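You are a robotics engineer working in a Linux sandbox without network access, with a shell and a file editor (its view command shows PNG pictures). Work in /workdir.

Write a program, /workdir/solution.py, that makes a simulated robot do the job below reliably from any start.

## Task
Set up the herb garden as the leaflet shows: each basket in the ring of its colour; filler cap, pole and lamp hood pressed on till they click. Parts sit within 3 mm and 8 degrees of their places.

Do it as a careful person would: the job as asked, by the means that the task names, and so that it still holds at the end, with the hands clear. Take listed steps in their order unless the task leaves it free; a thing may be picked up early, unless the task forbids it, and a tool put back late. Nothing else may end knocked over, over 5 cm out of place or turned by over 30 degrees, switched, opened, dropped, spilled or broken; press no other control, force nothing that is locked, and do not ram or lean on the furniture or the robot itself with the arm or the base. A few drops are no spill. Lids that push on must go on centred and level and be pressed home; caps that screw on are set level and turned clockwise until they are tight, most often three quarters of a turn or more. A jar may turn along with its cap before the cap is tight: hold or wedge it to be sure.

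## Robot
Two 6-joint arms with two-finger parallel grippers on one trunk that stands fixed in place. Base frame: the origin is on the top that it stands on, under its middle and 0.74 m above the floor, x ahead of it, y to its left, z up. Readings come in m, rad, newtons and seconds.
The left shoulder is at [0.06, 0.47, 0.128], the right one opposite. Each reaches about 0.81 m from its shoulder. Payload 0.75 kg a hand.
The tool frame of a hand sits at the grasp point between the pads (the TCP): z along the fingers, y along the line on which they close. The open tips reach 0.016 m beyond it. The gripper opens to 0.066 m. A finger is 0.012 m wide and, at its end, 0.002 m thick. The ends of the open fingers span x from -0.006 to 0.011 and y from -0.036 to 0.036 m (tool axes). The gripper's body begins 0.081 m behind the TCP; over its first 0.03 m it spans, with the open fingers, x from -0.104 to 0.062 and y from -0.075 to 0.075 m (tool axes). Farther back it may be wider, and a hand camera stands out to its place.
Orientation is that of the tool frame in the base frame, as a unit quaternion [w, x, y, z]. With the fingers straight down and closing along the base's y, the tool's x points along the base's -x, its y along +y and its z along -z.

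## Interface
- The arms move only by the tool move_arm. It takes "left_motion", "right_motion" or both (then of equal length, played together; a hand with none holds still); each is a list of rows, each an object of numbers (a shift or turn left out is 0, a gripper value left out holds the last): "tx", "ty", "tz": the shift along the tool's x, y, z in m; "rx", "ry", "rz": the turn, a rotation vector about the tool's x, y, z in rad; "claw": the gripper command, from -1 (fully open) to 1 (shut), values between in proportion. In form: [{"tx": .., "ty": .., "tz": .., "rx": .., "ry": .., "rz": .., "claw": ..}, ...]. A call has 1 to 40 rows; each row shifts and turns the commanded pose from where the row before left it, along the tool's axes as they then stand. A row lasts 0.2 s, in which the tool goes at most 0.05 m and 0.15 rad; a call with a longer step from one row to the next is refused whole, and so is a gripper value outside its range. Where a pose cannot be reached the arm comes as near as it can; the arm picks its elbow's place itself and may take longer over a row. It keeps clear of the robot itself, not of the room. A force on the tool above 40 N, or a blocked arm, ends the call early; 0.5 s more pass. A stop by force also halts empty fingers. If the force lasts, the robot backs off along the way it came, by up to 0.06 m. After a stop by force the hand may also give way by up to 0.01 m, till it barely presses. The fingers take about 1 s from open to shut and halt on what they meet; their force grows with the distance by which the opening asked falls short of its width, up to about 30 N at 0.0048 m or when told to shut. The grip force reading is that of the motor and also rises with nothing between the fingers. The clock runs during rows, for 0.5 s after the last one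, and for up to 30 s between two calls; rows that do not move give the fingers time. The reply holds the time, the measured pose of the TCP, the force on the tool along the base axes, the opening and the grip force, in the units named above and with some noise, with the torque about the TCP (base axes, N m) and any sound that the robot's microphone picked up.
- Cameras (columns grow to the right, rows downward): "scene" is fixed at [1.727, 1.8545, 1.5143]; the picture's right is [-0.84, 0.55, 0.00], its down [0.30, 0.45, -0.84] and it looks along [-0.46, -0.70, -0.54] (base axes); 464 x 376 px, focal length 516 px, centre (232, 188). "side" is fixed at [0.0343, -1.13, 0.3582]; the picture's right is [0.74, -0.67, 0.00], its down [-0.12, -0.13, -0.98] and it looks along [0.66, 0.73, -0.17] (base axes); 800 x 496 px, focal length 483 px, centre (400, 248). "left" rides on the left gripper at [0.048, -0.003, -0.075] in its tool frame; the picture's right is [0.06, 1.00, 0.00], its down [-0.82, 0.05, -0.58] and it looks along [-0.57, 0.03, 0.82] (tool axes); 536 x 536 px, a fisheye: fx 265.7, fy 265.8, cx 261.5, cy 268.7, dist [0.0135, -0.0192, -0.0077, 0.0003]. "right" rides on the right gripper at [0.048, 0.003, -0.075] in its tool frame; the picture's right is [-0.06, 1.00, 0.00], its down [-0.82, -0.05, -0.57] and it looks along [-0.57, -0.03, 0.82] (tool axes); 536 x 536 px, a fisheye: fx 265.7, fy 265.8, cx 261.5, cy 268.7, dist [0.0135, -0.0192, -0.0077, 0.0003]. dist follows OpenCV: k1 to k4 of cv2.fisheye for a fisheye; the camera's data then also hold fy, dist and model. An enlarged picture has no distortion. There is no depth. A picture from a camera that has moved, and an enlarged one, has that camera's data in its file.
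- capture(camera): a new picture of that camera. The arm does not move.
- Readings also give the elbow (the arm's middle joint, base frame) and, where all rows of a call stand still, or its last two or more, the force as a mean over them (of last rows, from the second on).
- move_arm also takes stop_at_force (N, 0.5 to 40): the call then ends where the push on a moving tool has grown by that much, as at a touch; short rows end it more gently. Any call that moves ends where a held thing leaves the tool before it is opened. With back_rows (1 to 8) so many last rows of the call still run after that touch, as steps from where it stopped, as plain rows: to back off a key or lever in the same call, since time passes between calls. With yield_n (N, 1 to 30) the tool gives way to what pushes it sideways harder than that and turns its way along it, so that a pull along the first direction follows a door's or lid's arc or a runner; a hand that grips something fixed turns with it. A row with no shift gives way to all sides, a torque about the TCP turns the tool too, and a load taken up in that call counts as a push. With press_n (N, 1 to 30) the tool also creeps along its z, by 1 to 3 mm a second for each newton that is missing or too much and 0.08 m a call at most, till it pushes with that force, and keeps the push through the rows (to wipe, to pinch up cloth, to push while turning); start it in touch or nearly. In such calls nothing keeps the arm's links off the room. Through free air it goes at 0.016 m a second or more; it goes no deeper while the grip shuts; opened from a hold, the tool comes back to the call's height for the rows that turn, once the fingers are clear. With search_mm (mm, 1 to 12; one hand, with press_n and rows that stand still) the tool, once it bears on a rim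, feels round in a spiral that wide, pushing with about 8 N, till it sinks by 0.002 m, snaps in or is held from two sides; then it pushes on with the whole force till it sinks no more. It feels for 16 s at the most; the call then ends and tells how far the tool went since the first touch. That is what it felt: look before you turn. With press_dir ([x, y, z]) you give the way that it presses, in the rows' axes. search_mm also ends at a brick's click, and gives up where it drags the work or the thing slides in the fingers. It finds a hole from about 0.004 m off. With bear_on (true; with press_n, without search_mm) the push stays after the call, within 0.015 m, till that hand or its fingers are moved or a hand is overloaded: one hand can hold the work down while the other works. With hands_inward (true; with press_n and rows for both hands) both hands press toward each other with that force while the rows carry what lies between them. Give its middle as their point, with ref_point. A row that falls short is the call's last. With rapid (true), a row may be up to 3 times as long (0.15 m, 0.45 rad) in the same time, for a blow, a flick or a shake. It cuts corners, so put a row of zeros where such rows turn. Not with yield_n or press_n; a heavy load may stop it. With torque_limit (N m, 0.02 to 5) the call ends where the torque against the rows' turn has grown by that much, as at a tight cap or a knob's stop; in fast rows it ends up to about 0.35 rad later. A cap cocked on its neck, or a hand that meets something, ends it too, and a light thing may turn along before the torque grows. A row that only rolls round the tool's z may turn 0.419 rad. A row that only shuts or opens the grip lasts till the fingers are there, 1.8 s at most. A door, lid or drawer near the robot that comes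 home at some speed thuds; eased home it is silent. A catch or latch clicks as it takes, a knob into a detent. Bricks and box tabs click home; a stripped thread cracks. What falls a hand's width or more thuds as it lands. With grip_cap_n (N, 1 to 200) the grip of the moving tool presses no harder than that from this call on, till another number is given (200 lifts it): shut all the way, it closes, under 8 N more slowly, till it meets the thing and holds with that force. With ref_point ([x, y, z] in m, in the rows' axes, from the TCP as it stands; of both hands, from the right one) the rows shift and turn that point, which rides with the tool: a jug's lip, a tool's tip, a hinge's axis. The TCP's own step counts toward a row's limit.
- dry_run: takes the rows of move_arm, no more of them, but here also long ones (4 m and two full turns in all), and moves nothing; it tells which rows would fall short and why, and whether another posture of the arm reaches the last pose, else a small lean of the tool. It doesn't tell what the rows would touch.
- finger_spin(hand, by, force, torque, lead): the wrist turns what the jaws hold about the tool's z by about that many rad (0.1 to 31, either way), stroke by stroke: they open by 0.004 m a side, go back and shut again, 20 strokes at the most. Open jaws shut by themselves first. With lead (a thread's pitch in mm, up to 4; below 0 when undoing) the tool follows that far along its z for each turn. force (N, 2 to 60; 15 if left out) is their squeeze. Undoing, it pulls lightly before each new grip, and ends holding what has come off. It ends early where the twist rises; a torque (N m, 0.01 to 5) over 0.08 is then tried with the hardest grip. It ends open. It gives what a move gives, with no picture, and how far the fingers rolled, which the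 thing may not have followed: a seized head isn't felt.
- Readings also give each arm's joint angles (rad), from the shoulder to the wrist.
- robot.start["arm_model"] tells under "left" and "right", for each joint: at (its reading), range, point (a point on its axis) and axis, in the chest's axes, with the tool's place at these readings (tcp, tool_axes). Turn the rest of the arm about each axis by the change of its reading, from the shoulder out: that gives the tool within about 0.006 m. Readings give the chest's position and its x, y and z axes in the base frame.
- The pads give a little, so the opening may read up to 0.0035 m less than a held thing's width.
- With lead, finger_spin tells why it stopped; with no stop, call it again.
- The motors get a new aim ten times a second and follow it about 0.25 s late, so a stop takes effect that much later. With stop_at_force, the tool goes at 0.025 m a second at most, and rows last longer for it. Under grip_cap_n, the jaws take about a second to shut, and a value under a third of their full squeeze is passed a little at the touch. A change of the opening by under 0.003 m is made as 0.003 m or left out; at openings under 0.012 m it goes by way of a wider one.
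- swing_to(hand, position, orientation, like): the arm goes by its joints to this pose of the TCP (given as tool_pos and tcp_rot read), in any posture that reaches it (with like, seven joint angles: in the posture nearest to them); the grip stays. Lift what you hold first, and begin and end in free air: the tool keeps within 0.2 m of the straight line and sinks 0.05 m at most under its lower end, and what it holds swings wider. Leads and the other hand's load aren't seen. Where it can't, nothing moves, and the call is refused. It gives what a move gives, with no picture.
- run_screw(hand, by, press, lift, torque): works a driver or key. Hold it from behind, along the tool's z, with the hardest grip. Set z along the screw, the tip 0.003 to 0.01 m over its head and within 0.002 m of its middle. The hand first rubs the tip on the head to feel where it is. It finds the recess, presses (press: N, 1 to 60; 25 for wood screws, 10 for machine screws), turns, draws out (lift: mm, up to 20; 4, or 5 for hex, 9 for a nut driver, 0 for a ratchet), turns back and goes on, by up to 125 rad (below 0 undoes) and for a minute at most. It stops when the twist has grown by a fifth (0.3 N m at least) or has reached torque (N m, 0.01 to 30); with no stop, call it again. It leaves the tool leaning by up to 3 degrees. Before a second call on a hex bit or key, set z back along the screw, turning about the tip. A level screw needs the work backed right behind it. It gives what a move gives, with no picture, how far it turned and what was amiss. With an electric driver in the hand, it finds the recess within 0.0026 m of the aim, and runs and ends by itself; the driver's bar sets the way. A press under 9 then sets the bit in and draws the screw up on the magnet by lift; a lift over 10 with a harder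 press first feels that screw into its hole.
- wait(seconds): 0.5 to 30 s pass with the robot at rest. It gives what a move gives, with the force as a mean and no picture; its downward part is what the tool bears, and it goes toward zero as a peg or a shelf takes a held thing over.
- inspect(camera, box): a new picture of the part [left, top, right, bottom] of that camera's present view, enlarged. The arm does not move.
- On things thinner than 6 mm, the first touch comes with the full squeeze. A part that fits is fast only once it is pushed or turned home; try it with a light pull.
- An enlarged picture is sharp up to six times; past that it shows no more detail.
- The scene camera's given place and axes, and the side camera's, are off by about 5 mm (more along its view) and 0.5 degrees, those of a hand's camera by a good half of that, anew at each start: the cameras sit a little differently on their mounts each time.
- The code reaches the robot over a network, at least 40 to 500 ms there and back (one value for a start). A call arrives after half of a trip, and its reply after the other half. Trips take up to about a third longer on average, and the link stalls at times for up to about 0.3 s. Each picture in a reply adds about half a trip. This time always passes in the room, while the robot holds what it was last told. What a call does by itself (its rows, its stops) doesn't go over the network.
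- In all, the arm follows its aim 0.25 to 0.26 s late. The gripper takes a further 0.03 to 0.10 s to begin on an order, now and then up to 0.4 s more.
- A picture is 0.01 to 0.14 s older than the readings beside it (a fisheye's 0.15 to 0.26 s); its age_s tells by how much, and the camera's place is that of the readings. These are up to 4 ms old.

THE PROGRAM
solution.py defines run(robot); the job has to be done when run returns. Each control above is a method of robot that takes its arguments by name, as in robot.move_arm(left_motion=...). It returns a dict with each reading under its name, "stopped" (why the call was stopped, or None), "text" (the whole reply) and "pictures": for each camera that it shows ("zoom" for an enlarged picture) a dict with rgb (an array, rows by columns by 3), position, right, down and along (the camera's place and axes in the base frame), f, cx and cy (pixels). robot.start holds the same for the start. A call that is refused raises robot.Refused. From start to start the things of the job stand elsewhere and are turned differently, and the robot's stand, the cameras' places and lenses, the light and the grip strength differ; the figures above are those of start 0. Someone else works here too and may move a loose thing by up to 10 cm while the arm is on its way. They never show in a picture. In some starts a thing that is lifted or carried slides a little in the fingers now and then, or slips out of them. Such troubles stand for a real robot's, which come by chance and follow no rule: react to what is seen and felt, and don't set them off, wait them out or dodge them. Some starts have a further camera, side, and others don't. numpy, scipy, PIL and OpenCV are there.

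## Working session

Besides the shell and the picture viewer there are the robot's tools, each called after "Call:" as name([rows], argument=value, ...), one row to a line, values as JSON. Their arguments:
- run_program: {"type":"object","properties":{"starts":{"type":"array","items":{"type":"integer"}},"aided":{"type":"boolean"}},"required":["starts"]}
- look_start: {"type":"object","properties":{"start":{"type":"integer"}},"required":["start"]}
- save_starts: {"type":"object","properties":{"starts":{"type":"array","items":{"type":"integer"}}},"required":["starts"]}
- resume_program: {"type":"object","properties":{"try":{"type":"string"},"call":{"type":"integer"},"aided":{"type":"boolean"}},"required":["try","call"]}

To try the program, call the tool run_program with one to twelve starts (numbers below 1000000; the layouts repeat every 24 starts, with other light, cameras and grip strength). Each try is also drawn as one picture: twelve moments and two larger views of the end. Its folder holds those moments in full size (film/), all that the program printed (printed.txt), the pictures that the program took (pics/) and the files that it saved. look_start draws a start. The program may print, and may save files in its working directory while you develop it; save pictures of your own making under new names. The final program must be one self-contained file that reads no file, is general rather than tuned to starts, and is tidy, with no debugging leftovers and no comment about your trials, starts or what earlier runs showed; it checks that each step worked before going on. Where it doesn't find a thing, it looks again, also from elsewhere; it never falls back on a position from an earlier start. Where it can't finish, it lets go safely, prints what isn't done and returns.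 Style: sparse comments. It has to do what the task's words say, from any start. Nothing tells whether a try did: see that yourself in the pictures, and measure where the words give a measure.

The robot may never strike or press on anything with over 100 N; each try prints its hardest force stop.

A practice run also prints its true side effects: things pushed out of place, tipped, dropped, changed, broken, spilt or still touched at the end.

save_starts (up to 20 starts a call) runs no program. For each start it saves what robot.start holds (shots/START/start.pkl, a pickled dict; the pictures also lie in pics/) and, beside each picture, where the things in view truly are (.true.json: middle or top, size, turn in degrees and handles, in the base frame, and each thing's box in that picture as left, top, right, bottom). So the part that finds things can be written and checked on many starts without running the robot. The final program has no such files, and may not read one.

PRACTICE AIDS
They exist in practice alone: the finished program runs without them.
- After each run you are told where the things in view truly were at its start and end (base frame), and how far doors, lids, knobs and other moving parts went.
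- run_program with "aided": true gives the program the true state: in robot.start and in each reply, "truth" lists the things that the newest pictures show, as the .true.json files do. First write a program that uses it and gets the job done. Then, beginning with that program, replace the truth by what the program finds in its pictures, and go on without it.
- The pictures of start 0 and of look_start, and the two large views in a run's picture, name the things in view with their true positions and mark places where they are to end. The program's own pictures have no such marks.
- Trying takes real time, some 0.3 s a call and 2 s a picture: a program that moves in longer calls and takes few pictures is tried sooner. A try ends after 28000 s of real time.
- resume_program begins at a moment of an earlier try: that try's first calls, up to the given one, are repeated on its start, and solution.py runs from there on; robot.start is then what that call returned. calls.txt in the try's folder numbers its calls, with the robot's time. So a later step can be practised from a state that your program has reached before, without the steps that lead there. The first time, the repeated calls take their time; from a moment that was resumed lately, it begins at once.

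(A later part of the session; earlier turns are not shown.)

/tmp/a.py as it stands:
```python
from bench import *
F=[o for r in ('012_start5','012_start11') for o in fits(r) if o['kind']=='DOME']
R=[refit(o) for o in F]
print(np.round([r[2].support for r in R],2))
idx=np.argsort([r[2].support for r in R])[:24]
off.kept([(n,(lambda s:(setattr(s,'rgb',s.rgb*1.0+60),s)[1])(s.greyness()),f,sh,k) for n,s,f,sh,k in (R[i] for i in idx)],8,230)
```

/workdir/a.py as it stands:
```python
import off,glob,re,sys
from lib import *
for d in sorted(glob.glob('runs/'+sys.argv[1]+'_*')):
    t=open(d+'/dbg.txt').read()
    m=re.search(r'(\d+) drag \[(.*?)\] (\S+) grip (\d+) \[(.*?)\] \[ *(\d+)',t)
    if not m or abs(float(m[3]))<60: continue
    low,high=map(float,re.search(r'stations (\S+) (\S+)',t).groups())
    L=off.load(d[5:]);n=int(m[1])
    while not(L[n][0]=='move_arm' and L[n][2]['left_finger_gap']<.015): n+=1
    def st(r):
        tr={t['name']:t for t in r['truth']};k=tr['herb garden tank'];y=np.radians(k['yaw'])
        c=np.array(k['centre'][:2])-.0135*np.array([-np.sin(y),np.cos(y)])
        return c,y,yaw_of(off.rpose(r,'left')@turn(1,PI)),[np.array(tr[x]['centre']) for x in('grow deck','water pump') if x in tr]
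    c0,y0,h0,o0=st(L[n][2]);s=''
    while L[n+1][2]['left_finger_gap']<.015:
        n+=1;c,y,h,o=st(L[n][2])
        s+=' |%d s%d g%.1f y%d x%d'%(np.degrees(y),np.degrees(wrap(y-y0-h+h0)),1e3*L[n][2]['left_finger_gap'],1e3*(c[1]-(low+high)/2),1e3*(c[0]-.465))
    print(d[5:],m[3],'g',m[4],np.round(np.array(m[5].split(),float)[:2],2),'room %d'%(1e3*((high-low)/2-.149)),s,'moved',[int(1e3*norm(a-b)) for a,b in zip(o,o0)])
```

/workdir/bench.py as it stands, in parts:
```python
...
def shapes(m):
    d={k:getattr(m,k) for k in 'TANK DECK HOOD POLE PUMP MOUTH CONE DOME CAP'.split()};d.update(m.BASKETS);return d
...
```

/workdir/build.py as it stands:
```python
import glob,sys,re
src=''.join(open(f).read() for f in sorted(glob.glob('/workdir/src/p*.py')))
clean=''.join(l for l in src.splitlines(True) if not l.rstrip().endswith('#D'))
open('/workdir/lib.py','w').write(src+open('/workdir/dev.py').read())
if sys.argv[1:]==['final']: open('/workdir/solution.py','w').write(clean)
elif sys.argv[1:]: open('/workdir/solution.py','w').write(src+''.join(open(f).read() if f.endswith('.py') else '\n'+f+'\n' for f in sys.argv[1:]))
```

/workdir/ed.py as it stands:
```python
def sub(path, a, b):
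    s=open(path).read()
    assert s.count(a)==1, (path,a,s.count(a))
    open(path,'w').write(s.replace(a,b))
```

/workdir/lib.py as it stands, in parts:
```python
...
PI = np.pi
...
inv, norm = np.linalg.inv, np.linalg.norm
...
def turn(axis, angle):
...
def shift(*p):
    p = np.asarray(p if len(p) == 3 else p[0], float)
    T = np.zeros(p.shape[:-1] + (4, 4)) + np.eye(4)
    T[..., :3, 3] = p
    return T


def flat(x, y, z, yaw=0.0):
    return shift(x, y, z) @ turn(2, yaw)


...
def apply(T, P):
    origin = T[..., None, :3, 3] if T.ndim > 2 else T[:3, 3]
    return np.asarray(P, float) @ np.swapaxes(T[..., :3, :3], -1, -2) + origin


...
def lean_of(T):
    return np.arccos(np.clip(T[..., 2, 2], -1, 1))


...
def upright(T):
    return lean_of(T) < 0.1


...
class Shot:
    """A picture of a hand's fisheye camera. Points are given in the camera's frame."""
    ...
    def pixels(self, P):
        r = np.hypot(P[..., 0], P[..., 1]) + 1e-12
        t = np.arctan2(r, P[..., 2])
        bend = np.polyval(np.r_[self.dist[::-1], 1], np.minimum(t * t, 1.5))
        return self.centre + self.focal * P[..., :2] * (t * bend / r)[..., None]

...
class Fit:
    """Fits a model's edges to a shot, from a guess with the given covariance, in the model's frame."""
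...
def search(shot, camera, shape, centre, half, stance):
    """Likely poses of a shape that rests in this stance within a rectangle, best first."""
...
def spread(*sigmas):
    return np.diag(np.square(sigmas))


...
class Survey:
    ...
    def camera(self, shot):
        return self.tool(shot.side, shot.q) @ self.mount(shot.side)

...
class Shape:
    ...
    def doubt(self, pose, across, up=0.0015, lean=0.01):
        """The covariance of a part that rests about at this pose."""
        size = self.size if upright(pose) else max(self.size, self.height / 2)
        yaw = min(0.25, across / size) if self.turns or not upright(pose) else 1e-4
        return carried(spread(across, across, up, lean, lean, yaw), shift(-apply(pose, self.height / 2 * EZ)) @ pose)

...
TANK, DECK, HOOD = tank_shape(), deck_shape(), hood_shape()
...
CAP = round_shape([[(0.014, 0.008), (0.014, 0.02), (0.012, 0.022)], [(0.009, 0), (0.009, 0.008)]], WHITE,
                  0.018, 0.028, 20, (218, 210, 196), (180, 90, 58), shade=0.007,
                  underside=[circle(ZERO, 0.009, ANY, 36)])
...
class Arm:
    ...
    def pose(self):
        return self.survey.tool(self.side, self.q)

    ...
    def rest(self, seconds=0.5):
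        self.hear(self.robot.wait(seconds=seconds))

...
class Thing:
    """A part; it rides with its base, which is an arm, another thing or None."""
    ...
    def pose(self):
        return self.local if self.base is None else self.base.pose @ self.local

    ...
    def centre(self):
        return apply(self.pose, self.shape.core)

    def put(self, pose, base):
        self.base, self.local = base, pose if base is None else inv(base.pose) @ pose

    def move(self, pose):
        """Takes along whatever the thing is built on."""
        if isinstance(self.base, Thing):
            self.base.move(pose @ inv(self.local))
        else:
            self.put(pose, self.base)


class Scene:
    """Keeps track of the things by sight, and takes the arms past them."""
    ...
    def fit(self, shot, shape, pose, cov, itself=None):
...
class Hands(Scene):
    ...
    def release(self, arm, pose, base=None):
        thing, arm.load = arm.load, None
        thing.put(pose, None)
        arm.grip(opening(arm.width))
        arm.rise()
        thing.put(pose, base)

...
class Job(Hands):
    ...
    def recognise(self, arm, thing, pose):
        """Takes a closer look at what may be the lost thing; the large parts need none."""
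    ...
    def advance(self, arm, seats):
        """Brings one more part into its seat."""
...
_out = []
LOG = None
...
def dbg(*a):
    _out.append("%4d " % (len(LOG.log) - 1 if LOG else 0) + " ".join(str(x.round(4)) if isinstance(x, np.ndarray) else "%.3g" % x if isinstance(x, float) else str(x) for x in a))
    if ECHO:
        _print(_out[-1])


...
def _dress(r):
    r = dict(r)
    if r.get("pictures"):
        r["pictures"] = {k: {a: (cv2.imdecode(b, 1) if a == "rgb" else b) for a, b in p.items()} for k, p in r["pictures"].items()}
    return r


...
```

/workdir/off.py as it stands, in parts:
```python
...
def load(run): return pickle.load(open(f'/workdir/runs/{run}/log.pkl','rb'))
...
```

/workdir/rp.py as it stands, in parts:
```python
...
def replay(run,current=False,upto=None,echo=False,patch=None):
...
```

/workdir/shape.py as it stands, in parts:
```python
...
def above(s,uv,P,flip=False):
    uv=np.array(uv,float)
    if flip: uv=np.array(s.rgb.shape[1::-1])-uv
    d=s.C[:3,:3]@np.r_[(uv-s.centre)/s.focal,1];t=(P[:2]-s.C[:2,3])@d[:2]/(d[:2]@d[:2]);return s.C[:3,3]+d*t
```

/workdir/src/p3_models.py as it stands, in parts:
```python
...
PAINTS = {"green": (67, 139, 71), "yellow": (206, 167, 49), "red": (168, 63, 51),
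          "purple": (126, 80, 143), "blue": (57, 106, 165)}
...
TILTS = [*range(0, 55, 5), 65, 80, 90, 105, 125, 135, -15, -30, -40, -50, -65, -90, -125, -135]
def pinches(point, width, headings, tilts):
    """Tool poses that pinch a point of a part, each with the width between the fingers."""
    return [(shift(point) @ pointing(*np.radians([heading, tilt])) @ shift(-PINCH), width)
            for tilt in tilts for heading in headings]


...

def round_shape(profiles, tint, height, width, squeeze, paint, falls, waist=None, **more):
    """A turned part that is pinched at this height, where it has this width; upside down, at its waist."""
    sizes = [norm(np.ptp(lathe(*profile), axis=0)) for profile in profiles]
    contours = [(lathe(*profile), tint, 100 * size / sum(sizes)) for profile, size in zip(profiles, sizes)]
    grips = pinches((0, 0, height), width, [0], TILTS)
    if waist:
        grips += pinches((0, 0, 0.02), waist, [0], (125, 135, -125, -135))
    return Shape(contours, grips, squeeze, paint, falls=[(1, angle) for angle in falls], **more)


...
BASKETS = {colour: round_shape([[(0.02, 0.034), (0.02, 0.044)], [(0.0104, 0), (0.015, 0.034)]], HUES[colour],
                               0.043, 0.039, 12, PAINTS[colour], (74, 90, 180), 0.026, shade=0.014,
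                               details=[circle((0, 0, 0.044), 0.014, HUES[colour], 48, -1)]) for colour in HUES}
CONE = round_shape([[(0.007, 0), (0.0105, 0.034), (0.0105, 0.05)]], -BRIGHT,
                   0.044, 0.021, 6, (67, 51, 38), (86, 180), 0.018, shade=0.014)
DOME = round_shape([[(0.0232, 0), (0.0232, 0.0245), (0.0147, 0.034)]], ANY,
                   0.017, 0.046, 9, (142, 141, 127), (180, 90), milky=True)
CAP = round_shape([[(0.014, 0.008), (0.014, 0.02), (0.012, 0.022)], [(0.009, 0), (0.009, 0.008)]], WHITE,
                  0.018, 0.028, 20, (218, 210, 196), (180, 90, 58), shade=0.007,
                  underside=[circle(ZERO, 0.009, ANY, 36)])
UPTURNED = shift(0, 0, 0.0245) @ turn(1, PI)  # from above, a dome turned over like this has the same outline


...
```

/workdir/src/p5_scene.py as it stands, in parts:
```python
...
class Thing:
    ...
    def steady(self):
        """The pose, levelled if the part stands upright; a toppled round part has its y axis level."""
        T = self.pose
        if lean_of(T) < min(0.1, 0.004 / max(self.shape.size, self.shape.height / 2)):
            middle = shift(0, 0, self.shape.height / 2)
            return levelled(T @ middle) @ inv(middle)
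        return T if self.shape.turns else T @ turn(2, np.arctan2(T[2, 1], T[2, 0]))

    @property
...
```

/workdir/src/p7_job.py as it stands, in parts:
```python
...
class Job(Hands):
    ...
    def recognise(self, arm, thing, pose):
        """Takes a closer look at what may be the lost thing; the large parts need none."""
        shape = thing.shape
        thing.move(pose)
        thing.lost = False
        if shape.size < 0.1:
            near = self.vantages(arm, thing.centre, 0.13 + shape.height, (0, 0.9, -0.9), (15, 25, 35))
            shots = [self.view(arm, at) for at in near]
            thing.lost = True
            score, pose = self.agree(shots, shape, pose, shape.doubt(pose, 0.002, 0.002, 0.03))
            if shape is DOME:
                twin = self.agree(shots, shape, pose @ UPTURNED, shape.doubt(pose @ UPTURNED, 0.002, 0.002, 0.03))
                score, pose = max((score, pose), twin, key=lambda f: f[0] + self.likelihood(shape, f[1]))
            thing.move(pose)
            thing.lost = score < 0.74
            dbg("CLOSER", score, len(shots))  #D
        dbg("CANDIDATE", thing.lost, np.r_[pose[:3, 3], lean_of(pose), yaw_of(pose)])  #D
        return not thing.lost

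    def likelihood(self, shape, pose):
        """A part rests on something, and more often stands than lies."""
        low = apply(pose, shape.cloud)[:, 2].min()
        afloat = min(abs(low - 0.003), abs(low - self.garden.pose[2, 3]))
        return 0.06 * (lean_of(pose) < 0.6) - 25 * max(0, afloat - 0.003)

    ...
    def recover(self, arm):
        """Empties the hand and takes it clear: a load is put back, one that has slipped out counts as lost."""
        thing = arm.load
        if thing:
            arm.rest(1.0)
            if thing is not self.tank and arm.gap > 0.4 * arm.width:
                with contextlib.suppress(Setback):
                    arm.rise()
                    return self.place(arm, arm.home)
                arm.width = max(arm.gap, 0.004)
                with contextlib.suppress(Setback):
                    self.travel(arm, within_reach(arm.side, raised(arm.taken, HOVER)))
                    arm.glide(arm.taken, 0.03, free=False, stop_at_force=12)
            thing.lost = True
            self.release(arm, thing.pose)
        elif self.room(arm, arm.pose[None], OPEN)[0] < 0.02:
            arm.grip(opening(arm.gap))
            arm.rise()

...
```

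```bash
cd /workdir && export OMP_NUM_THREADS=1 && python3 a.py 020 | cut -c1-230; grep -v "trim\|travel" runs/020_start53/dbg.txt | sed -n '/carry left filler cap/,$p' | grep -v "fit dome\|fit deck\|choose" | cut -c1-150 | head -75
```

```text
020_start52 100 g 25 [0.05 0.06] room 20  |101 s0 g2.8 y17 x35 |96 s2 g3.1 y7 x6 |73 s7 g4.3 y7 x5 |51 s13 g5.9 y8 x18 |29 s17 g6.8 y4 x21 |13 s13 g5.9 y6 x17 |3 s5 g3.7 y10 x6 |-1 s1 g2.8 y13 x2 moved [0, 0]
020_start56 -161 g 22 [ 0.05 -0.06] room 28  |-159 s0 g2.7 y5 x56 |-155 s0 g2.9 y19 x28 |-138 s-2 g3.1 y11 x7 |-118 s-11 g5.0 y-2 x7 |-89 s-11 g5.1 y4 x8 |-66 s-13 g5.6 y3 x11 |-42 s-6 g3.9 y2 x2 |-31 s-1 g2.7 y4 x0 |-31 s-2 g2.7 
020_start57 104 g 25 [0.05 0.06] room 26  |104 s0 g2.7 y12 x57 |102 s0 g2.7 y5 x17 |91 s9 g4.5 y2 x0 |68 s15 g6.5 y1 x10 |43 s13 g5.7 y0 x10 |23 s12 g5.7 y0 x7 |9 s11 g5.0 y0 x6 |0 s3 g3.2 y3 x-3 |-3 s0 g2.7 y5 x-6 moved [0, 0]
020_start62 160 g 35 [0.1  0.06] room 24  |159 s0 g2.7 y-5 x18 |152 s1 g2.9 y0 x-4 |134 s9 g4.4 y14 x-4 |111 s15 g6.1 y17 x11 |85 s17 g6.8 y13 x27 |62 s16 g6.8 y12 x28 |51 s17 g7.2 y12 x32 |45 s15 g6.4 y13 x27 |43 s13 g6.4 y13 x23
020_start74 -174 g 38 [ 0.   -0.06] room 25  |-173 s0 g2.7 y35 x34 |-168 s0 g2.7 y25 x23 |-158 s0 g3.0 y7 x1 |-147 s-14 g6.3 y1 x-9 |-118 s-15 g6.3 y2 x-11 |-78 s-5 g4.0 y12 x-10 |-58 s-14 g6.0 y-2 x-7 |-35 s-15 g6.0 y0 x-6 |-16 s
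 897 carry left filler cap [0.5933 0.5069 0.0019] 0.000516 grip 2 to [0.5451 0.1629 0.0709]
 902   fit filler cap 1 1 [-0.3 -0.7  0.7  0.3  0.3  0. ]
 902   fit pole 0 0 [ 0. -0.  0. -0. -0. -0.]
 905   fit filler cap 0.934 1 [ 0.2  0.2  0.3 -0.5  0.6  0. ]
 905   at grasp [ 0.2 -1.4 -0.2  0.7  1.   0.4] 0.136
 908   gap 0.0268 0.028
 910 INJECT filler cap 0.0431
 912 SETBACK the filler cap has slipped
 931   found 0.914 [ 0.4811  0.4631 -0.0026] -64.2 0.042
 931 SEEK filler cap [0.601  0.5038 0.    ] 2
 941 CLOSER 0.885 2
 941 CANDIDATE False [ 0.4819  0.4644 -0.0043  0.0253 -1.1202]
 941 carry left filler cap [ 0.4819  0.4644 -0.0043] 0.0253 grip 17 to [0.5451 0.1629 0.0709]
 947   fit filler cap 0.984 1 [ 1.1 -0.9  0.1 -0.4 -0.6  0. ]
 947   fit lamp hood 0.755 0.351 [ 0.7 -0.4  0.3 -1.7  2.7  0.8]
 947   fit pole 0.83 0.373 [ 0.1 -1.3  0.  -0.4  0.7 -6.3]
 950   fit filler cap 0.951 1 [-0.2  0.3  1.  -0.2  0.4  0. ]
 950   at grasp [-0.7  0.1  1.3 -4.1 -2.9 -5. ] -1.44
 951   gap 0.0268 0.028
 954   fit filler cap 0.974 0.639 [ 0.2  0.  -0.2 -0.5  3.5  0.5]
 960   fit filler cap 0.897 0.639 [ 0.1  0.1 -0.1  0.8  6.1  0.2]
 963   fit filler cap 0.9 0.656 [ 0.2  0.  -0.1  1.   7.9  0.3]
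 966   at place [-0.8 -0.3  2.2  0.2 10.5  1. ]
 966   at place [-0.8 -0.3  2.2  0.2 10.5  1. ]
 968   fit filler cap 0.95 0.656 [ 0.3 -0.1 -0.  -2.8  0.4  0.3]
 968   holds [0.7 0.1 1.9] 0.00417 0
 972   fit filler cap 1 1 [ 0.4  0.  -0.3  9.5 10.  -0. ]
 972   press tilt 166 0.0114
 977   pushed 12 [0.5471 0.1618 0.1166] [2.4, -1.3, 13.3]
 978   pushed 21 [0.551  0.1591 0.1162] [-0.6, -0.3, 23.1]
 979   pushed 30 [0.5551 0.1569 0.1165] [-1.6, 0.7, 30.1]
 979 PRESSED filler cap False [12.6    -7.0345  6.4789]
 982 SETBACK the filler cap did not click
 994   found 0.852 [0.5571 0.1549 0.1011] 61.9 3.13
 994   found 0.807 [0.559  0.141  0.0872] 89.3 1.58
 994   found 0.774 [0.5579 0.1456 0.0807] 92.4 0.872
 994 SEEK filler cap [0.5447 0.1626 0.    ] 4
1006 CLOSER 0.995 3
1006 CANDIDATE False [ 0.5574  0.1538  0.0724  0.0459 -0.0172]
1006   holds [12.8 -8.1  0.4] 0.0459 0
1006 carry left filler cap [0.5574 0.1538 0.0724] 0.0459 grip 2 to [0.5447 0.1626 0.072 ]
1010   fit filler cap 1 1 [ 0.3  0.1 -0.8  0.2 -0.5 -0. ]
1013   fit filler cap 0.902 1 [-0.1 -0.   0.5 -0.2  0.5  0. ]
1013   at grasp [-0.8  1.   0.9  1.6 -5.  -8.1] -0.769
1015   gap 0.0263 0.028
1018   fit filler cap 0.85 0.656 [-1.4  0.7 -0.4  4.1  8.4 -0.6]
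1022   fit filler cap 0.875 0.656 [-1.4  0.6 -0.3  3.   5.9 -0.6]
1025   fit filler cap 0.875 0.656 [-1.4  0.7 -0.3  2.5  4.4 -0.6]
1030   at place [-1.  -0.7  1.4 -3.4  4.6 -4.9]
1030   at place [-1.  -0.7  1.4 -3.4  4.6 -4.9]
1032   fit filler cap 0.725 0.656 [-1.5  0.7 -0.4  6.3 11.5 -0.6]
1032   fit filler cap 0.842 0.623 [ -2.    0.9   2.5 -23.7 -38.6  -1. ]
1032   fit filler cap 0.895 0.623 [-3.   1.8  3.6  7.3  6.3 -2.7]
1032   holds [-2.5  1.   4.9] 0.00737 0
1036   fit filler cap 0.984 1 [-2.  -0.3 -0.1 -1.4  0.  -0. ]
1036   press tilt 166 0.0114
1041   pushed 12 [0.5445 0.1605 0.1171] [2.2, -1.3, 14.1]
1042   pushed 21 [0.5484 0.1584 0.1165] [-1.0, -0.8, 24.2]
1043   pushed 30 [0.5526 0.1558 0.1164] [-1.0, 0.6, 31.7]
1043 PRESSED filler cap False [10.6499 -8.2346  6.8398]
1046 SETBACK the filler cap did not click
1058   found 0.784 [0.5535 0.1564 0.101 ] -66.3 3.09
1058   found 0.799 [0.5657 0.149  0.085 ] 152 1.42
1058   found 0.826 [0.5553 0.1445 0.079 ] 103 0.927
1058 SEEK filler cap [0.5442 0.1627 0.    ] 4
1070 CLOSER 0.705 3
1070 CANDIDATE True [0.557  0.1441 0.0773 0.9071 1.9344]
1082 CLOSER 0.623 3
1082 CANDIDATE True [0.565  0.1488 0.0848 1.4002 2.6417]
1094 CLOSER 0.842 3
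1094 CANDIDATE False [0.553  0.1555 0.1009 3.087  0.3113]
1094   holds [ 9.5 -7.1  7.4] 3.09 0
1094 RESTAGE filler cap -0.00295 102 1.57
1094 STOPPED there is no way to take the filler cap Traceback (most recent call last):
  File "solution.py", line 1791, in run
```

```bash
cd /workdir && grep -v "trim\|travel" runs/020_start57/dbg.txt | sed -n '/carry left filler cap/,$p' | grep "carry\|INJECT\|SETBACK\|CANDIDATE\|CLOSER\|RESTAGE\|gap\|holds\|stopped" | cut -c1-130 | head -48; python3 - <<'EOF'
import re
for s in (54,56):
    t=open(f'/workdir/runs/020_start{s}/dbg.txt').read().split('\n')
    i=next(i for i,l in enumerate(t) if 'does not get' in l)
    j=max(k for k in range(i) if ' carry ' in t[k])
    print(s);print('\n'.join(l[:120] for l in t[j-1:i+1] if 'travel' not in l))
EOF
```

```text
 832 carry left filler cap [0.6226 0.5563 0.0022] 0.00135 grip 2 to [0.547  0.1644 0.0708]
 841   gap 0.0265 0.028
 843 INJECT filler cap 0.045
 845 SETBACK the filler cap has slipped
 879 CLOSER 0.309 3
 879 CANDIDATE True [ 0.6317  0.5223 -0.0044  0.0573 -0.1333]
 893 CLOSER 0 3
 893 CANDIDATE True [0.6304 0.5221 0.0259 3.0881 0.0186]
 909 CLOSER 0 3
 909 CANDIDATE True [ 0.6265  0.5236 -0.0004  0.237  -0.1955]
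 933 CLOSER 0.864 2
 933 CANDIDATE False [ 0.5423  0.5291 -0.0022  0.102   0.641 ]
 933 carry left filler cap [ 0.5423  0.5291 -0.0022] 0.102 grip 8 to [0.547  0.1644 0.0708]
 940 SETBACK the filler cap is not where it was
 964 CLOSER 0.703 2
 964 CANDIDATE True [ 0.5528  0.5284  0.0038  0.8841 -3.0888]
 972 CLOSER 0.793 2
 972 CANDIDATE False [ 0.5421  0.528  -0.0007  0.0985 -1.2064]
 972 carry left filler cap [ 0.5421  0.528  -0.0007] 0.0985 grip 9 to [0.547  0.1644 0.0708]
 980   gap 0.0262 0.028
 999   holds [-0.2  2.8  5.8] 0.142 0
1016   holds [ 2.8 -1.5  8. ] 0.0223 0
1032   holds [ 3.3 -3.2  7.4] 0.0528 0
1035 SETBACK the filler cap does not go in
1063 CLOSER 0.581 2
1063 CANDIDATE True [ 0.5375  0.5282  0.0001  0.2869 -0.0442]
1071 CLOSER 0.606 2
1071 CANDIDATE True [0.5424 0.5265 0.0258 3.1089 0.236 ]
1079 CLOSER 0.786 2
1079 CANDIDATE False [ 0.5532  0.5278  0.0049  0.9574 -2.9492]
1079 RESTAGE filler cap 0.000488 102 0
1079 carry left filler cap [0.5532 0.5278 0.0049] 0.957 grip 4 to [0.5471 0.1645 0.0713]
1093   gap 0.0245 0.028
1094 move_arm stopped in row 3 (left hand): the held thing left the tool; the commanded pose is now the measured one stopped in ro
1094 SETBACK the left arm was stopped: stopped in row 3 (left hand): the held thing left the tool; the commanded pose is now the m
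1121 CLOSER 0.765 2
1121 CANDIDATE False [ 0.5554  0.5218 -0.0012  0.1521 -0.7552]
1121 carry left filler cap [ 0.5554  0.5218 -0.0012] 0.152 grip 6 to [0.5471 0.1645 0.0713]
1127 SETBACK the pole is not where it was
1151 CLOSER 0.908 3
1151 CANDIDATE False [0.5516 0.5624 0.0036 0.1028 1.4924]
1151 carry left filler cap [ 0.5557  0.5214 -0.0003] 0.152 grip 7 to [0.5471 0.1645 0.0713]
1160   gap 0.0267 0.028
1178   holds [ 4.3 -1.6  7.5] 0.0274 0
1194   holds [ 2.8 -1.6  7.7] 0.0273 0
1210   holds [ 4.3 -1.2  7.6] 0.0188 0
1213 SETBACK the filler cap does not go in
1227   holds [0.2 0.3 2.7] 0.018 0
54
 418 RESTAGE blue basket 0.00952 102 1.57
 418 carry right blue basket [ 0.487  -0.1553  0.0479] 3.14 grip 26 to [ 0.572 -0.436  0.02 ]
 425   fit blue basket 1 1 [ 0.   0.5  0.4 -1.8 -0.7  1.8]
 425   fit deck 0.167 0.0638 [ 0.2  0.6  0.2 -0.1 -1.   2.7]
 425   fit cone 0.971 1 [ 0.5  0.2 -0.2 -2.   1.   0. ]
 425   fit cone 0.972 0.959 [ 0.2 -0.2 -0.  -0.7  1.4  0. ]
 425    trim [  1.2589  -0.3666 -18.1216] -2.25
 426    trim [  0.1603  -3.0694 -17.8122] -2.22
 427    trim [ -0.0961  -3.3119 -17.2235] -2.75
 428    trim [ -0.1602  -2.2293 -16.2707] -2.64
 429    trim [ -0.6012  -2.8147 -15.564 ] -2.23
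 430    trim [  0.1821  -2.0968 -14.6564] -2.93
 431    trim [ -0.2213  -2.6033 -13.9412] -2.7
 432    trim [ -0.4477  -2.5232 -13.1053] -2.71
 433    trim [ -0.4492  -2.4124 -12.2731] -2.8
 434 SETBACK the right hand does not get to its place
56
 396 RESTAGE yellow basket 0.00223 102 1.57
 396 carry right yellow basket [ 0.5812 -0.2475  0.0479] 3.14 grip 28 to [ 0.5564 -0.4536  0.02  ]
 401   fit yellow basket 0.923 0.406 [ -0.4   0.2  -1.1   1.1  -0.6 -11.7]
 401   fit cone 1 0.725 [ 0.3  0.6  0.   0.6  1.6 -0. ]
 401   fit cone 0.91 1 [0.1 0.2 0.9 4.3 1.5 0. ]
 401   fit cone 1 0.333 [ 0.2  0.2  0.  -0.1 -0.3 -0. ]
 401   fit cone 0 0 [-0.  0.  0.  0.  0.  0.]
 401    trim [ 0.0973 -0.37   11.2919] -7.88
 402 ASTRAY [-0.0015 -0.1081  0.0397 -0.0098 -0.007  -0.02  ]
 402    trim [31.3614  7.0434 -0.1957] 36.7
 404 ASTRAY [ 0.0007 -0.0869  0.0459 -0.0128 -0.0175 -0.0166]
 404    trim [38.2284  6.9484  0.0722] 37.3
 406 ASTRAY [ 0.0001 -0.0778  0.0529 -0.0167 -0.0213 -0.0304]
 406    trim [38.3779  7.2933 -0.1155] 31.1
 408    trim [32.2005 11.1388 -0.1551] 28.9
 409    trim [24.266  13.1579 -0.2491] 24.2
 410    trim [21.55    9.9469 -0.4531] 13.3
 411    trim [14.3131  6.7248 -0.7036] 24.3
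 412    trim [10.8022  4.2342 -0.8188] 26.1
 413 SETBACK the right hand does not get to its place
```

```bash
cd /workdir && export OMP_NUM_THREADS=1 && cat > b.py <<'EOF'
import off,sys,cv2,numpy as np,lib
tiles=[]
for run,call,P in (('020_start53',947,(.482,.464,.015)),('020_start53',1010,(.557,.154,.09)),('020_start57',933,(.542,.529,.015)),('020_start57',977,(.542,.528,.015))):
    L=off.load(run)
    while L[call][0]!='capture': call-=1
    p=lib._dress(L[call][2])['pictures']['left'];s=lib.Shot(p)
    u,v=s.pixels(lib.apply(lib.inv(s.read),np.array(P))).astype(int)
    im=np.pad(p['rgb'],((80,80),(80,80),(0,0)))[v:v+160,u:u+160]
    tiles.append(cv2.resize(im,(300,300),interpolation=cv2.INTER_CUBIC)[::-1,::-1])
cv2.imwrite('/tmp/m.png',np.hstack(tiles)[...,::-1])
EOF
python3 b.py
```

```text
(no output)
```

View /tmp/m.png

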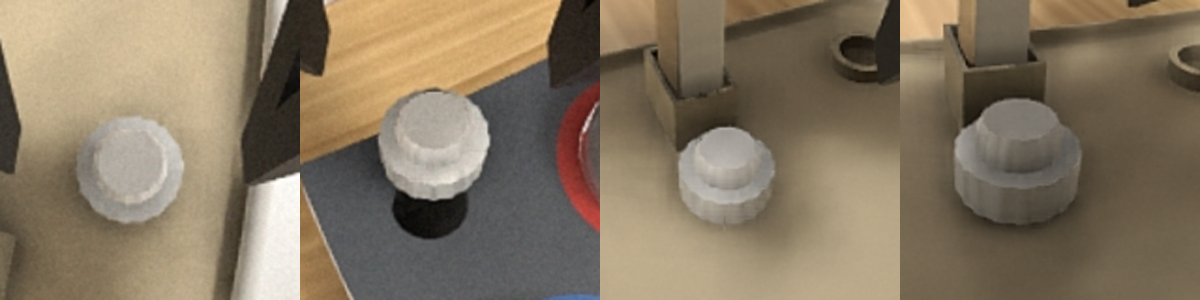

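```bash
cd /workdir && export OMP_NUM_THREADS=1 && grep -l "SEEK filler cap" runs/0{14,16,17,18,20}_*/dbg.txt | tr '\n' ' '; cat > b.py <<'EOF'
import rp,sys,pickle,copy,numpy as np,re
out=[]
for run in sys.argv[2:]:
    t=open(f'runs/{run}/dbg.txt').read();first=int(re.search(r'(\d+) SEEK filler cap',t)[1])
    calls=[int(c) for c in re.findall(r'(\d+) CLOSER',t) if int(c)>first][:7]
    def patch(m):
        m.KEPT=None;m.print=lambda *a:None;old=m.Scene.agree
        def agree(self,shots,shape,pose,cov):
            r=old(self,shots,shape,pose,cov)
            if shape is m.CAP and len(m.LOG.log)-1 in calls and r[0]>.55:
                out.append((run,len(m.LOG.log)-1,r,[(dict(s.__dict__,blockers=[],rgb=s.rgb.astype(np.float16)),self.survey.camera(s)) for s in shots],[(t.name,t.pose,t.shape.hulls) for t in self.things if not t.lost]))
            return r
        m.Scene.agree=agree
    rp.replay(run,upto=max(calls)+1,patch=patch)
pickle.dump(out,open(sys.argv[1],'wb'))
for o in out: print(o[0],o[1],round(o[2][0],2),o[2][1][:3,3].round(4),round(o[2][1][2,2],2))
EOF
time (python3 b.py /tmp/cap0.pkl 020_start53 020_start55 016_start30 > /tmp/o0 & python3 b.py /tmp/cap1.pkl 020_start57 020_start74 > /tmp/o1; wait); cat /tmp/o0 /tmp/o1
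```

```text
runs/016_start26/dbg.txt runs/016_start28/dbg.txt runs/016_start30/dbg.txt runs/018_start48/dbg.txt runs/020_start53/dbg.txt runs/020_start55/dbg.txt runs/020_start57/dbg.txt runs/020_start74/dbg.txt ended: Stuck('there is no way to take the filler cap')
020_start53 941 0.89 [ 0.4819  0.4644 -0.0043] 1.0
020_start53 1006 0.99 [0.5574 0.1538 0.0724] 1.0
020_start53 1070 0.7 [0.557  0.1441 0.0773] 0.62
020_start53 1082 0.62 [0.565  0.1488 0.0848] 0.17
020_start53 1094 0.84 [0.553  0.1555 0.1009] -1.0
020_start55 849 0.65 [0.5431 0.4963 0.0027] 0.93
020_start55 861 0.75 [0.5449 0.4902 0.0032] 0.99
020_start55 897 0.69 [0.5497 0.489  0.004 ] 0.9
020_start55 945 0.69 [0.5511 0.4891 0.0056] 0.82
020_start55 957 0.97 [0.5518 0.495  0.0076] 0.68
016_start30 801 0.83 [0.615  0.512  0.0292] -0.99
016_start30 942 0.96 [0.5515 0.156  0.0717] 1.0
016_start30 1024 0.99 [0.5558 0.1541 0.1001] -1.0
020_start57 933 0.86 [ 0.5423  0.5291 -0.0022] 0.99
020_start57 964 0.7 [0.5528 0.5284 0.0038] 0.63
020_start57 972 0.79 [ 0.5421  0.528  -0.0007] 1.0
020_start57 1063 0.58 [0.5375 0.5282 0.0001] 0.96
020_start74 878 0.8 [0.6222 0.5198 0.0031] 0.99
real	5m53.457s
user	9m29.705s
sys	0m1.125s
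```

```bash
cd /workdir && export OMP_NUM_THREADS=1 && cat > capt.py <<'EOF'
import pickle,types,sys,lib,off
from lib import *
O=pickle.load(open('/tmp/cap0.pkl','rb'))+pickle.load(open('/tmp/cap1.pkl','rb'))
def scene(o):
    sc=Scene.__new__(Scene);sc.survey=types.SimpleNamespace(camera=lambda s:s.cam);shots=[]
    for d,cam in o[3]:
        s=Shot.__new__(Shot);s.__dict__.update(d);s.rgb=s.rgb.astype(np.float32);s.cam=cam;shots.append(s)
    sc.things=[Thing(n,types.SimpleNamespace(hulls=h,size=.14),T) for n,T,h in o[4]]
    return sc,shots
if __name__=='__main__':
  for o in O:
    sc,shots=scene(o);P=o[2][1];s=''
    for T in (P,P@shift(0,0,.030)@turn(1,PI)):
        r,Q=sc.agree(shots,CAP,T,CAP.doubt(T,.002,.002,.03))
        s+=' | %.2f lean %3d low %.4f %s'%(r,np.degrees(lean_of(Q)),apply(Q,CAP.cloud)[:,2].min(),[round(float(sc.fit(x,CAP,Q,CAP.doubt(Q,.001)).support),2) for x in shots])
    print(o[0],o[1],s)
EOF
python3 capt.py
```

```text
020_start53 941  | 0.91 lean   1 low -0.0047 [0.9, 0.89] | 0.75 lean 178 low 0.0017 [0.72, 0.8]
020_start53 1006  | 0.99 lean   1 low 0.0723 [0.97, 1.0, 1.0] | 0.81 lean 177 low 0.0782 [0.87, 0.82, 0.74]
020_start53 1070  | 0.72 lean  50 low 0.0698 [0.8, 0.55, 0.82] | 0.00 lean 128 low 0.0713 [0.55, 0.54, 0.54]
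020_start53 1082  | 0.63 lean  77 low 0.0724 [0.73, 0.6, 0.6] | 0.00 lean  99 low 0.0724 [0.48, 0.46, 0.47]
020_start53 1094  | 0.86 lean 176 low 0.0782 [0.86, 0.76, 0.92] | 0.98 lean   1 low 0.0722 [0.93, 1.0, 1.0]
020_start55 849  | 0.66 lean  22 low -0.0011 [0.85, 0.46] | 0.00 lean 157 low 0.0049 [0.47, 0.64]
020_start55 861  | 0.73 lean   9 low 0.0016 [0.84, 0.68] | 0.00 lean 171 low 0.0091 [0.44, 0.49]
020_start55 897  | 0.72 lean  25 low -0.0000 [0.68, 0.77] | 0.00 lean 153 low 0.0049 [0.41, 0.52]
020_start55 945  | 0.70 lean  34 low 0.0004 [0.67, 0.68] | 0.00 lean 145 low 0.0052 [0.41, 0.44]
020_start55 957  | 0.98 lean  47 low 0.0009 [0.97, 1.0] | 0.53 lean 131 low 0.0020 [0.64, 0.4]
016_start30 801  | 0.55 lean 172 low 0.0044 [0.61, 0.51, 0.41] | 0.86 lean   9 low 0.0001 [0.97, 0.8, 0.54]
016_start30 942  | 0.97 lean   1 low 0.0715 [0.93, 0.97, 1.0] | 0.77 lean 178 low 0.0776 [0.8, 0.75, 0.73]
016_start30 1024  | 0.76 lean 177 low 0.0776 [0.83, 0.77, 0.76] | 0.96 lean   1 low 0.0716 [0.93, 0.95, 1.0]
020_start57 933  | 0.88 lean   4 low -0.0027 [0.84, 0.85] | 0.81 lean 173 low 0.0019 [0.82, 0.77]
020_start57 964  | 0.72 lean  51 low -0.0030 [0.74, 0.69] | 0.00 lean 129 low -0.0019 [0.55, 0.45]
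020_start57 972  | 0.74 lean   4 low -0.0021 [0.73, 0.85] | 0.00 lean 174 low 0.0061 [0.49, 0.55]
020_start57 1063  | 0.00 lean  16 low -0.0024 [0.58, 0.5] | 0.00 lean 163 low 0.0043 [0.4, 0.37]
020_start74 878  | 0.78 lean   7 low 0.0026 [0.79, 0.67, 0.79] | 0.00 lean 173 low 0.0098 [0.45, 0.39, 0.47]
```

```bash
cd /workdir && export OMP_NUM_THREADS=1 && (python3 b.py /tmp/cap2.pkl 016_start26 018_start48 > /tmp/o0 & python3 b.py /tmp/cap3.pkl 016_start28 > /tmp/o1; wait); sed -i "s#^O=.*#import glob\nO=sum([pickle.load(open(f,'rb')) for f in sorted(glob.glob('/tmp/cap?.pkl'))],[])#" capt.py && cat > b4.py <<'EOF'
from capt import *
tiles=[]
for o in O:
    sc,shots=scene(o);P=o[2][1]
    if abs(P[2,2])<.95 or o[2][0]<.7: continue
    F=shift(0,0,.030)@turn(1,PI)
    if P[2,2]<0: P=P@F
    r,P=sc.agree(shots,CAP,P,CAP.doubt(P,.002,.002,.03))
    r2,Q=sc.agree(shots,CAP,P@F,CAP.doubt(P@F,.002,.002,.03))
    s=[]
    for x in shots:
        f=sc.fit(x,CAP,P,CAP.doubt(P,.001));T=f.T@F
        s.append(round(float(Fit(x,lambda e:CAP.underside[0],T,spread(.0007,.0007,.001,.01,.01,.001),(3,2)).support),2))
    print(len(tiles),o[0],o[1],'%.2f %.2f low %.4f'%(r,r2,P[2,3]),s)
    x=shots[0];u,v=x.pixels(apply(inv(x.cam),apply(P,CAP.core))).astype(int)
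    tiles.append(cv2.resize(np.pad(x.rgb,((50,50),(50,50),(0,0)))[v:v+100,u:u+100],(200,200),interpolation=cv2.INTER_CUBIC)[::-1,::-1])
while len(tiles)%7: tiles.append(0*tiles[0])
cv2.imwrite('/tmp/m.png',np.vstack([np.hstack(tiles[i:i+7]) for i in range(0,len(tiles),7)])[...,::-1].clip(0,255).astype(np.uint8))
EOF
python3 b4.py
```

```text
0 020_start53 941 0.91 0.75 low -0.0045 [0.36, 0.53]
1 020_start53 1006 0.99 0.78 low 0.0724 [0.47, 0.39, 0.44]
2 020_start53 1094 0.98 0.84 low 0.0725 [0.5, 0.44, 0.56]
3 020_start55 861 0.73 0.00 low 0.0031 [0.19, 0.22]
4 016_start30 801 0.86 0.55 low 0.0016 [0.0, 0.0, 0.08]
5 016_start30 942 0.97 0.78 low 0.0717 [0.5, 0.44, 0.44]
6 016_start30 1024 0.96 0.76 low 0.0718 [0.47, 0.47, 0.42]
7 020_start57 933 0.88 0.81 low -0.0020 [0.44, 0.61]
8 020_start57 972 0.74 0.00 low -0.0014 [0.14, 0.42]
9 020_start74 878 0.78 0.00 low 0.0037 [0.22, 0.31, 0.0]
10 016_start26 793 0.87 0.00 low 0.0028 [0.19, 0.31, 0.0]
11 016_start26 925 0.92 0.79 low 0.0726 [0.47, 0.53, 0.61]
12 016_start26 1004 0.90 0.69 low 0.0728 [0.47, 0.53, 0.5]
13 018_start48 889 0.90 0.00 low 0.0105 [0.25, 0.03, 0.25]
```

View /tmp/m.png

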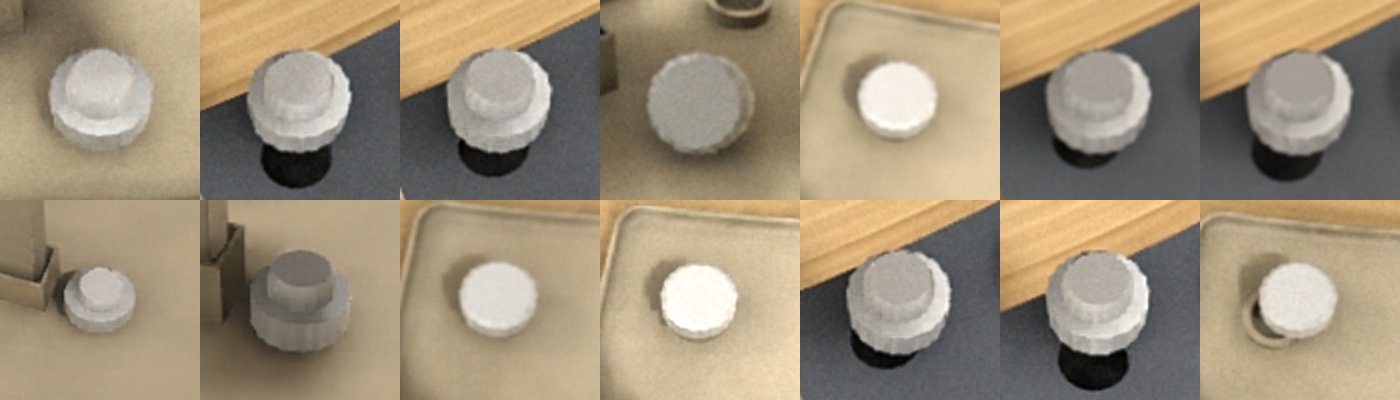

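```bash
cd /workdir && export OMP_NUM_THREADS=1 && python3 - <<'EOF'
from ed import sub
P='src/p3_models.py'
sub(P,'''def round_shape(profiles, tint, height, width, squeeze, paint, falls, waist=None, **more):
    """A turned part that is pinched at this height, where it has this width; upside down, at its waist."""
''','''def round_shape(profiles, tint, holds, squeeze, paint, falls, **more):
    """A turned part. holds: the height and the width at which it is pinched, and others for when it is upside down."""
''')
sub(P,'''    grips = pinches((0, 0, height), width, [0], TILTS)
    if waist:
        grips += pinches((0, 0, 0.02), waist, [0], (125, 135, -125, -135))
''','''    grips = [grip for (height, width), tilts in zip(holds, (TILTS, (125, 135, -125, -135)))
             for grip in pinches((0, 0, height), width, [0], tilts)]
''')
sub(P,'0.043, 0.039, 12, PAINTS[colour], (74, 90, 180), 0.026, shade=0.014,','[(0.043, 0.039), (0.02, 0.026)], 12, PAINTS[colour], (74, 90, 180), shade=0.014,')
sub(P,'0.044, 0.021, 6, (67, 51, 38), (86, 180), 0.018, shade','[(0.044, 0.021), (0.02, 0.018)], 6, (67, 51, 38), (86, 180), shade')
sub(P,'0.017, 0.046, 9, (142','[(0.017, 0.046)], 9, (142')
sub(P,'0.018, 0.028, 20, (218','[(0.018, 0.028), (0.011, 0.028)], 20, (218')
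sub(P,'''UPTURNED = shift(0, 0, 0.0245) @ turn(1, PI)  # from above, a dome turned over like this has the same outline
''','''# Turned over like this, these parts have much the same outline from above.
UPTURNED = {DOME: shift(0, 0, 0.0245) @ turn(1, PI), CAP: shift(0, 0, 0.03) @ turn(1, PI)}
''')
P='src/p7_job.py'
sub(P,'''            if shape is DOME:
                twin = self.agree(shots, shape, pose @ UPTURNED, shape.doubt(pose @ UPTURNED, 0.002, 0.002, 0.03))
''','''            if shape in UPTURNED:
                over = pose @ UPTURNED[shape]
                twin = self.agree(shots, shape, over, shape.doubt(over, 0.002, 0.002, 0.03))
''')
sub(P,'''        """A part rests on something, and more often stands than lies."""
        low = apply(pose, shape.cloud)[:, 2].min()
''','''        """A part rests on something, and more often stands than lies. An upturned cap's plug shows but faintly."""
        low, lean = apply(pose, shape.cloud)[:, 2].min(), lean_of(pose)
''')
sub(P,'''        return 0.06 * (lean_of(pose) < 0.6) - 25''','''        return 0.06 * (lean < 0.6) + 0.25 * (shape is CAP and lean > 2.6) - 25''')
sub(P,'''        """Empties the hand and takes it clear: a load is put back, one that has slipped out counts as lost."""
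        thing = arm.load
        if thing:
            arm.rest(1.0)
''','''        """Empties the hand and takes it clear. A load that has not slipped out is put back; either counts as lost."""
        thing = arm.load
        if thing:
            arm.rest(1.0)
            thing.lost = True
''')
sub(P,'''            thing.lost = True
            self.release(arm, thing.pose)
''','''            self.release(arm, thing.pose)
''')
P='src/p5_scene.py'
sub(P,'''"""The pose, levelled if the part stands upright; a toppled round part has its y axis level."""''','''"""The pose, levelled if the part stands upright."""''')
sub(P,'''        return T if self.shape.turns else T @ turn(2, np.arctan2(T[2, 1], T[2, 0]))
''','''        return T
''')
EOF
python3 build.py; F='trim\|travel\|choose'; grep -v "$F" runs/020_start62/dbg.txt | sed -n '/INJECT red/,/INJECT cone/p' | grep "red\|SETBACK\|CANDIDATE\|CLOSER\|gap\|at grasp" | cut -c1-130 | head -32; echo; grep -v "$F" runs/020_start56/dbg.txt | grep -B5 -m1 SETBACK | cut -c1-130;  echo; grep -v "$F" runs/020_start74/dbg.txt | grep -B3 -A5 "SETBACK the lamp" | cut -c1-130
```

```text
 207 INJECT red basket 0.0443
 209 SETBACK the red basket has slipped
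 225 SEEK red basket [ 0.62  -0.343  0.   ] 2
 237 CLOSER 0.98 3
 237 CANDIDATE False [ 0.593  -0.3604  0.0519  2.745   2.9457]
 244   at grasp [ 0.1 -0.6 -0.2 -2.7  1.4  0.7] 0.0354
 245   gap 0.0391 0.039
 278   at grasp [2.5 0.3 0.5 0.3 0.6 0.6] -1.95
 280   gap 0.0378 0.039
 309   fit red basket 1 0.766 [-0.2  0.2 -0.1 -2.1  1.5  5.4]
 313   at grasp [ 1.6  1.9  2.6  0.5  1.4 -2.9] -3.01
 316   gap 0.0393 0.039
 343   at grasp [1.5 0.4 1.7 0.5 3.6 3.5] -2.2
 345   gap 0.0385 0.039
 366 RESTAGE red basket 0.00755 102 1.57
 366 carry right red basket [ 0.5933 -0.3604  0.0519] 2.74 grip 24 to [ 0.5276 -0.4936  0.02  ]
 371   fit red basket 1 0.632 [-0.1 -0.7 -0.1 -2.8  0.2  7.9]
 374   fit red basket 0.667 0.245 [  0.2   0.5   0.    5.7  -0.1 -11. ]
 374   at grasp [-0.9 -0.5 -1.   3.3 -1.7 12. ] 1.23
 375   gap 0.0436 0.039
 375 SETBACK the red basket is not between the fingers
 390 SEEK red basket [ 0.5786 -0.3565  0.    ] 2
 402 CLOSER 0.975 3
 402 CANDIDATE False [ 0.5927 -0.361   0.0521  2.7428  2.7262]
 402 RESTAGE red basket 0.00768 102 1.57
 402 carry right red basket [ 0.5927 -0.361   0.0521] 2.74 grip 24 to [ 0.5276 -0.4936  0.02  ]
 406   fit red basket 1 0.632 [-0.1 -0.4  0.3 -7.5  0.5 18.2]
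 409   fit red basket 0.722 0.184 [-0.2 -0.  -0.5 -2.2 -0.4  5.4]
 409   at grasp [ 1.2  0.2 -1.9 -6.6  1.9  1.3] 1.29
 412   gap 0.0437 0.039
 412 SETBACK the red basket is not between the fingers
 426 SEEK red basket [ 0.5785 -0.3567  0.    ] 2

  63   at grasp [ 1.8 -1.5  0.6  5.7  4.3  1.7] -1.01
  65   gap 0.0027 0.003
  80   fit tank 0.99 1 [-7.1 -5.7 -0.3  2.5  2.3 96.7]
  80 drag [0.4594 0.089 ] -31.4 grip 16 [-0.047  0.061  0.07 ] [13.      0.0081] 13
  84   fit tank 0.278 0.558 [ 0.1  6.5  0.1 -0.9 -0.3 33.4]
  84 SETBACK the tank is not where it was

 976 PRESSED pole True [-0.1867  0.4765 -1.5501]
 979 carry left lamp hood [0.3694 0.4039 0.0036] 0.00155 grip 6 to [0.4376 0.212  0.1819]
 984   fit lamp hood 0.0462 0.778 [-0.  -0.4  0.2 -1.   0.7  5.3]
 984 SETBACK the lamp hood is not where it was
 996   found 0.937 [0.4289 0.374  0.0034] 88.7 0.00131
 996 SEEK lamp hood [0.4394 0.4057 0.    ] 2
 996 CANDIDATE False [0.4289 0.374  0.0034 0.0013 1.5481]
 996 carry left lamp hood [0.4289 0.374  0.0034] 0.00131 grip 6 to [0.4376 0.212  0.1819]
1000   fit lamp hood 0.927 0.815 [ 0.3 -0.5 -0.1 -5.7  1.1  1.6]
```

```bash
cd /workdir && export OMP_NUM_THREADS=1 && cat > b4.py <<'EOF'
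from capt import *
for o in O:
    sc,shots=scene(o);P=o[2][1]
    if o[2][0]<.7: continue
    j=Job.__new__(Job);j.__dict__.update(sc.__dict__);j.tank=Thing('t',TANK,flat(.44,.14,0));j.deck=Thing('d',DECK,shift(0,0,.079),j.tank)
    it=iter(shots);j.vantages=lambda *a:shots;j.view=lambda arm,s:s
    cap=Thing('cap',CAP,P);ok=j.recognise(None,cap,P)
    print(o[0],o[1],ok,'lean %d'%np.degrees(lean_of(cap.pose)),end=' ; ')
EOF
python3 b4.py; cat > b5.py <<'EOF'
"""b5.py RUN:call : upturns the cap found at that call and plans on with the current grips (no motion)"""
import rp,sys,lib,bench,numpy as np
run,call=sys.argv[1].split(':')
def patch(m): m.KEPT=None;m.print=lambda *a:None
m,job=rp.replay(run,upto=int(call),patch=patch)
m.Thing.steady=lib.Thing.steady
for k,S in bench.shapes(m).items():
    N=bench.shapes(lib)[k];S.grips,S.widths,S.stances=N.grips,N.widths,N.stances
cap=next(t for t in job.things if t.shape is m.CAP);cap.move(cap.pose@lib.UPTURNED[lib.CAP])
class Got(Exception): pass
def carry(arm,thing,k,spin,seat):
    print('  carry',arm.side,'lean %d'%np.degrees(m.lean_of(thing.pose)),thing.centre.round(3),'grip',k,'->',seat.pose[:3,3].round(3),'lean %d'%np.degrees(m.lean_of(seat.pose)),[l[5:60] for l in m._out[-1:]])
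    if seat.base: seat.part=thing
    thing.put(seat.pose,seat.base);raise Got
job.carry=carry;seats=job.seats['filler cap']
for i in range(4):
    if seats[0].part: break
    try: job.advance(job.arms['left'],seats)
    except Got: pass
    except m.Stuck as e: print('  ',e,m._out[-3:]);break
EOF
echo; (python3 b5.py 020_start53:941 > /tmp/o0 & python3 b5.py 020_start57:933 > /tmp/o1; wait); cat /tmp/o0 /tmp/o1
```

```text
020_start53 941 True lean 178 ; 020_start53 1006 True lean 178 ; 020_start53 1070 False lean 50 ; 020_start53 1094 True lean 176 ; 020_start55 861 False lean 9 ; 020_start55 957 True lean 47 ; 016_start30 801 True lean 9 ; 016_start30 942 True lean 177 ; 016_start30 1024 True lean 177 ; 020_start57 933 True lean 173 ; 020_start57 964 False lean 51 ; 020_start57 972 False lean 4 ; 020_start74 878 True lean 7 ; 016_start26 793 True lean 5 ; 016_start26 925 True lean 176 ; 016_start26 1004 False lean 177 ; 018_start48 889 True lean 4 ; 016_start28 754 True lean 53 ; 
  carry left lean 178 [0.482 0.464 0.011] grip 26 -> [0.373 0.594 0.014] lean 90 ['RESTAGE filler cap 0.00365 102 1.57']
  carry left lean 90 [0.388 0.594 0.014] grip 10 -> [0.545 0.163 0.071] lean 0 ['  choose left 0.0052']
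  carry left lean 174 [0.542 0.528 0.013] grip 24 -> [0.455 0.654 0.014] lean 90 ['RESTAGE filler cap 0.00252 102 1.57']
  carry left lean 90 [0.44  0.654 0.014] grip 10 -> [0.547 0.164 0.071] lean 0 ['  choose left 0.00544']
```

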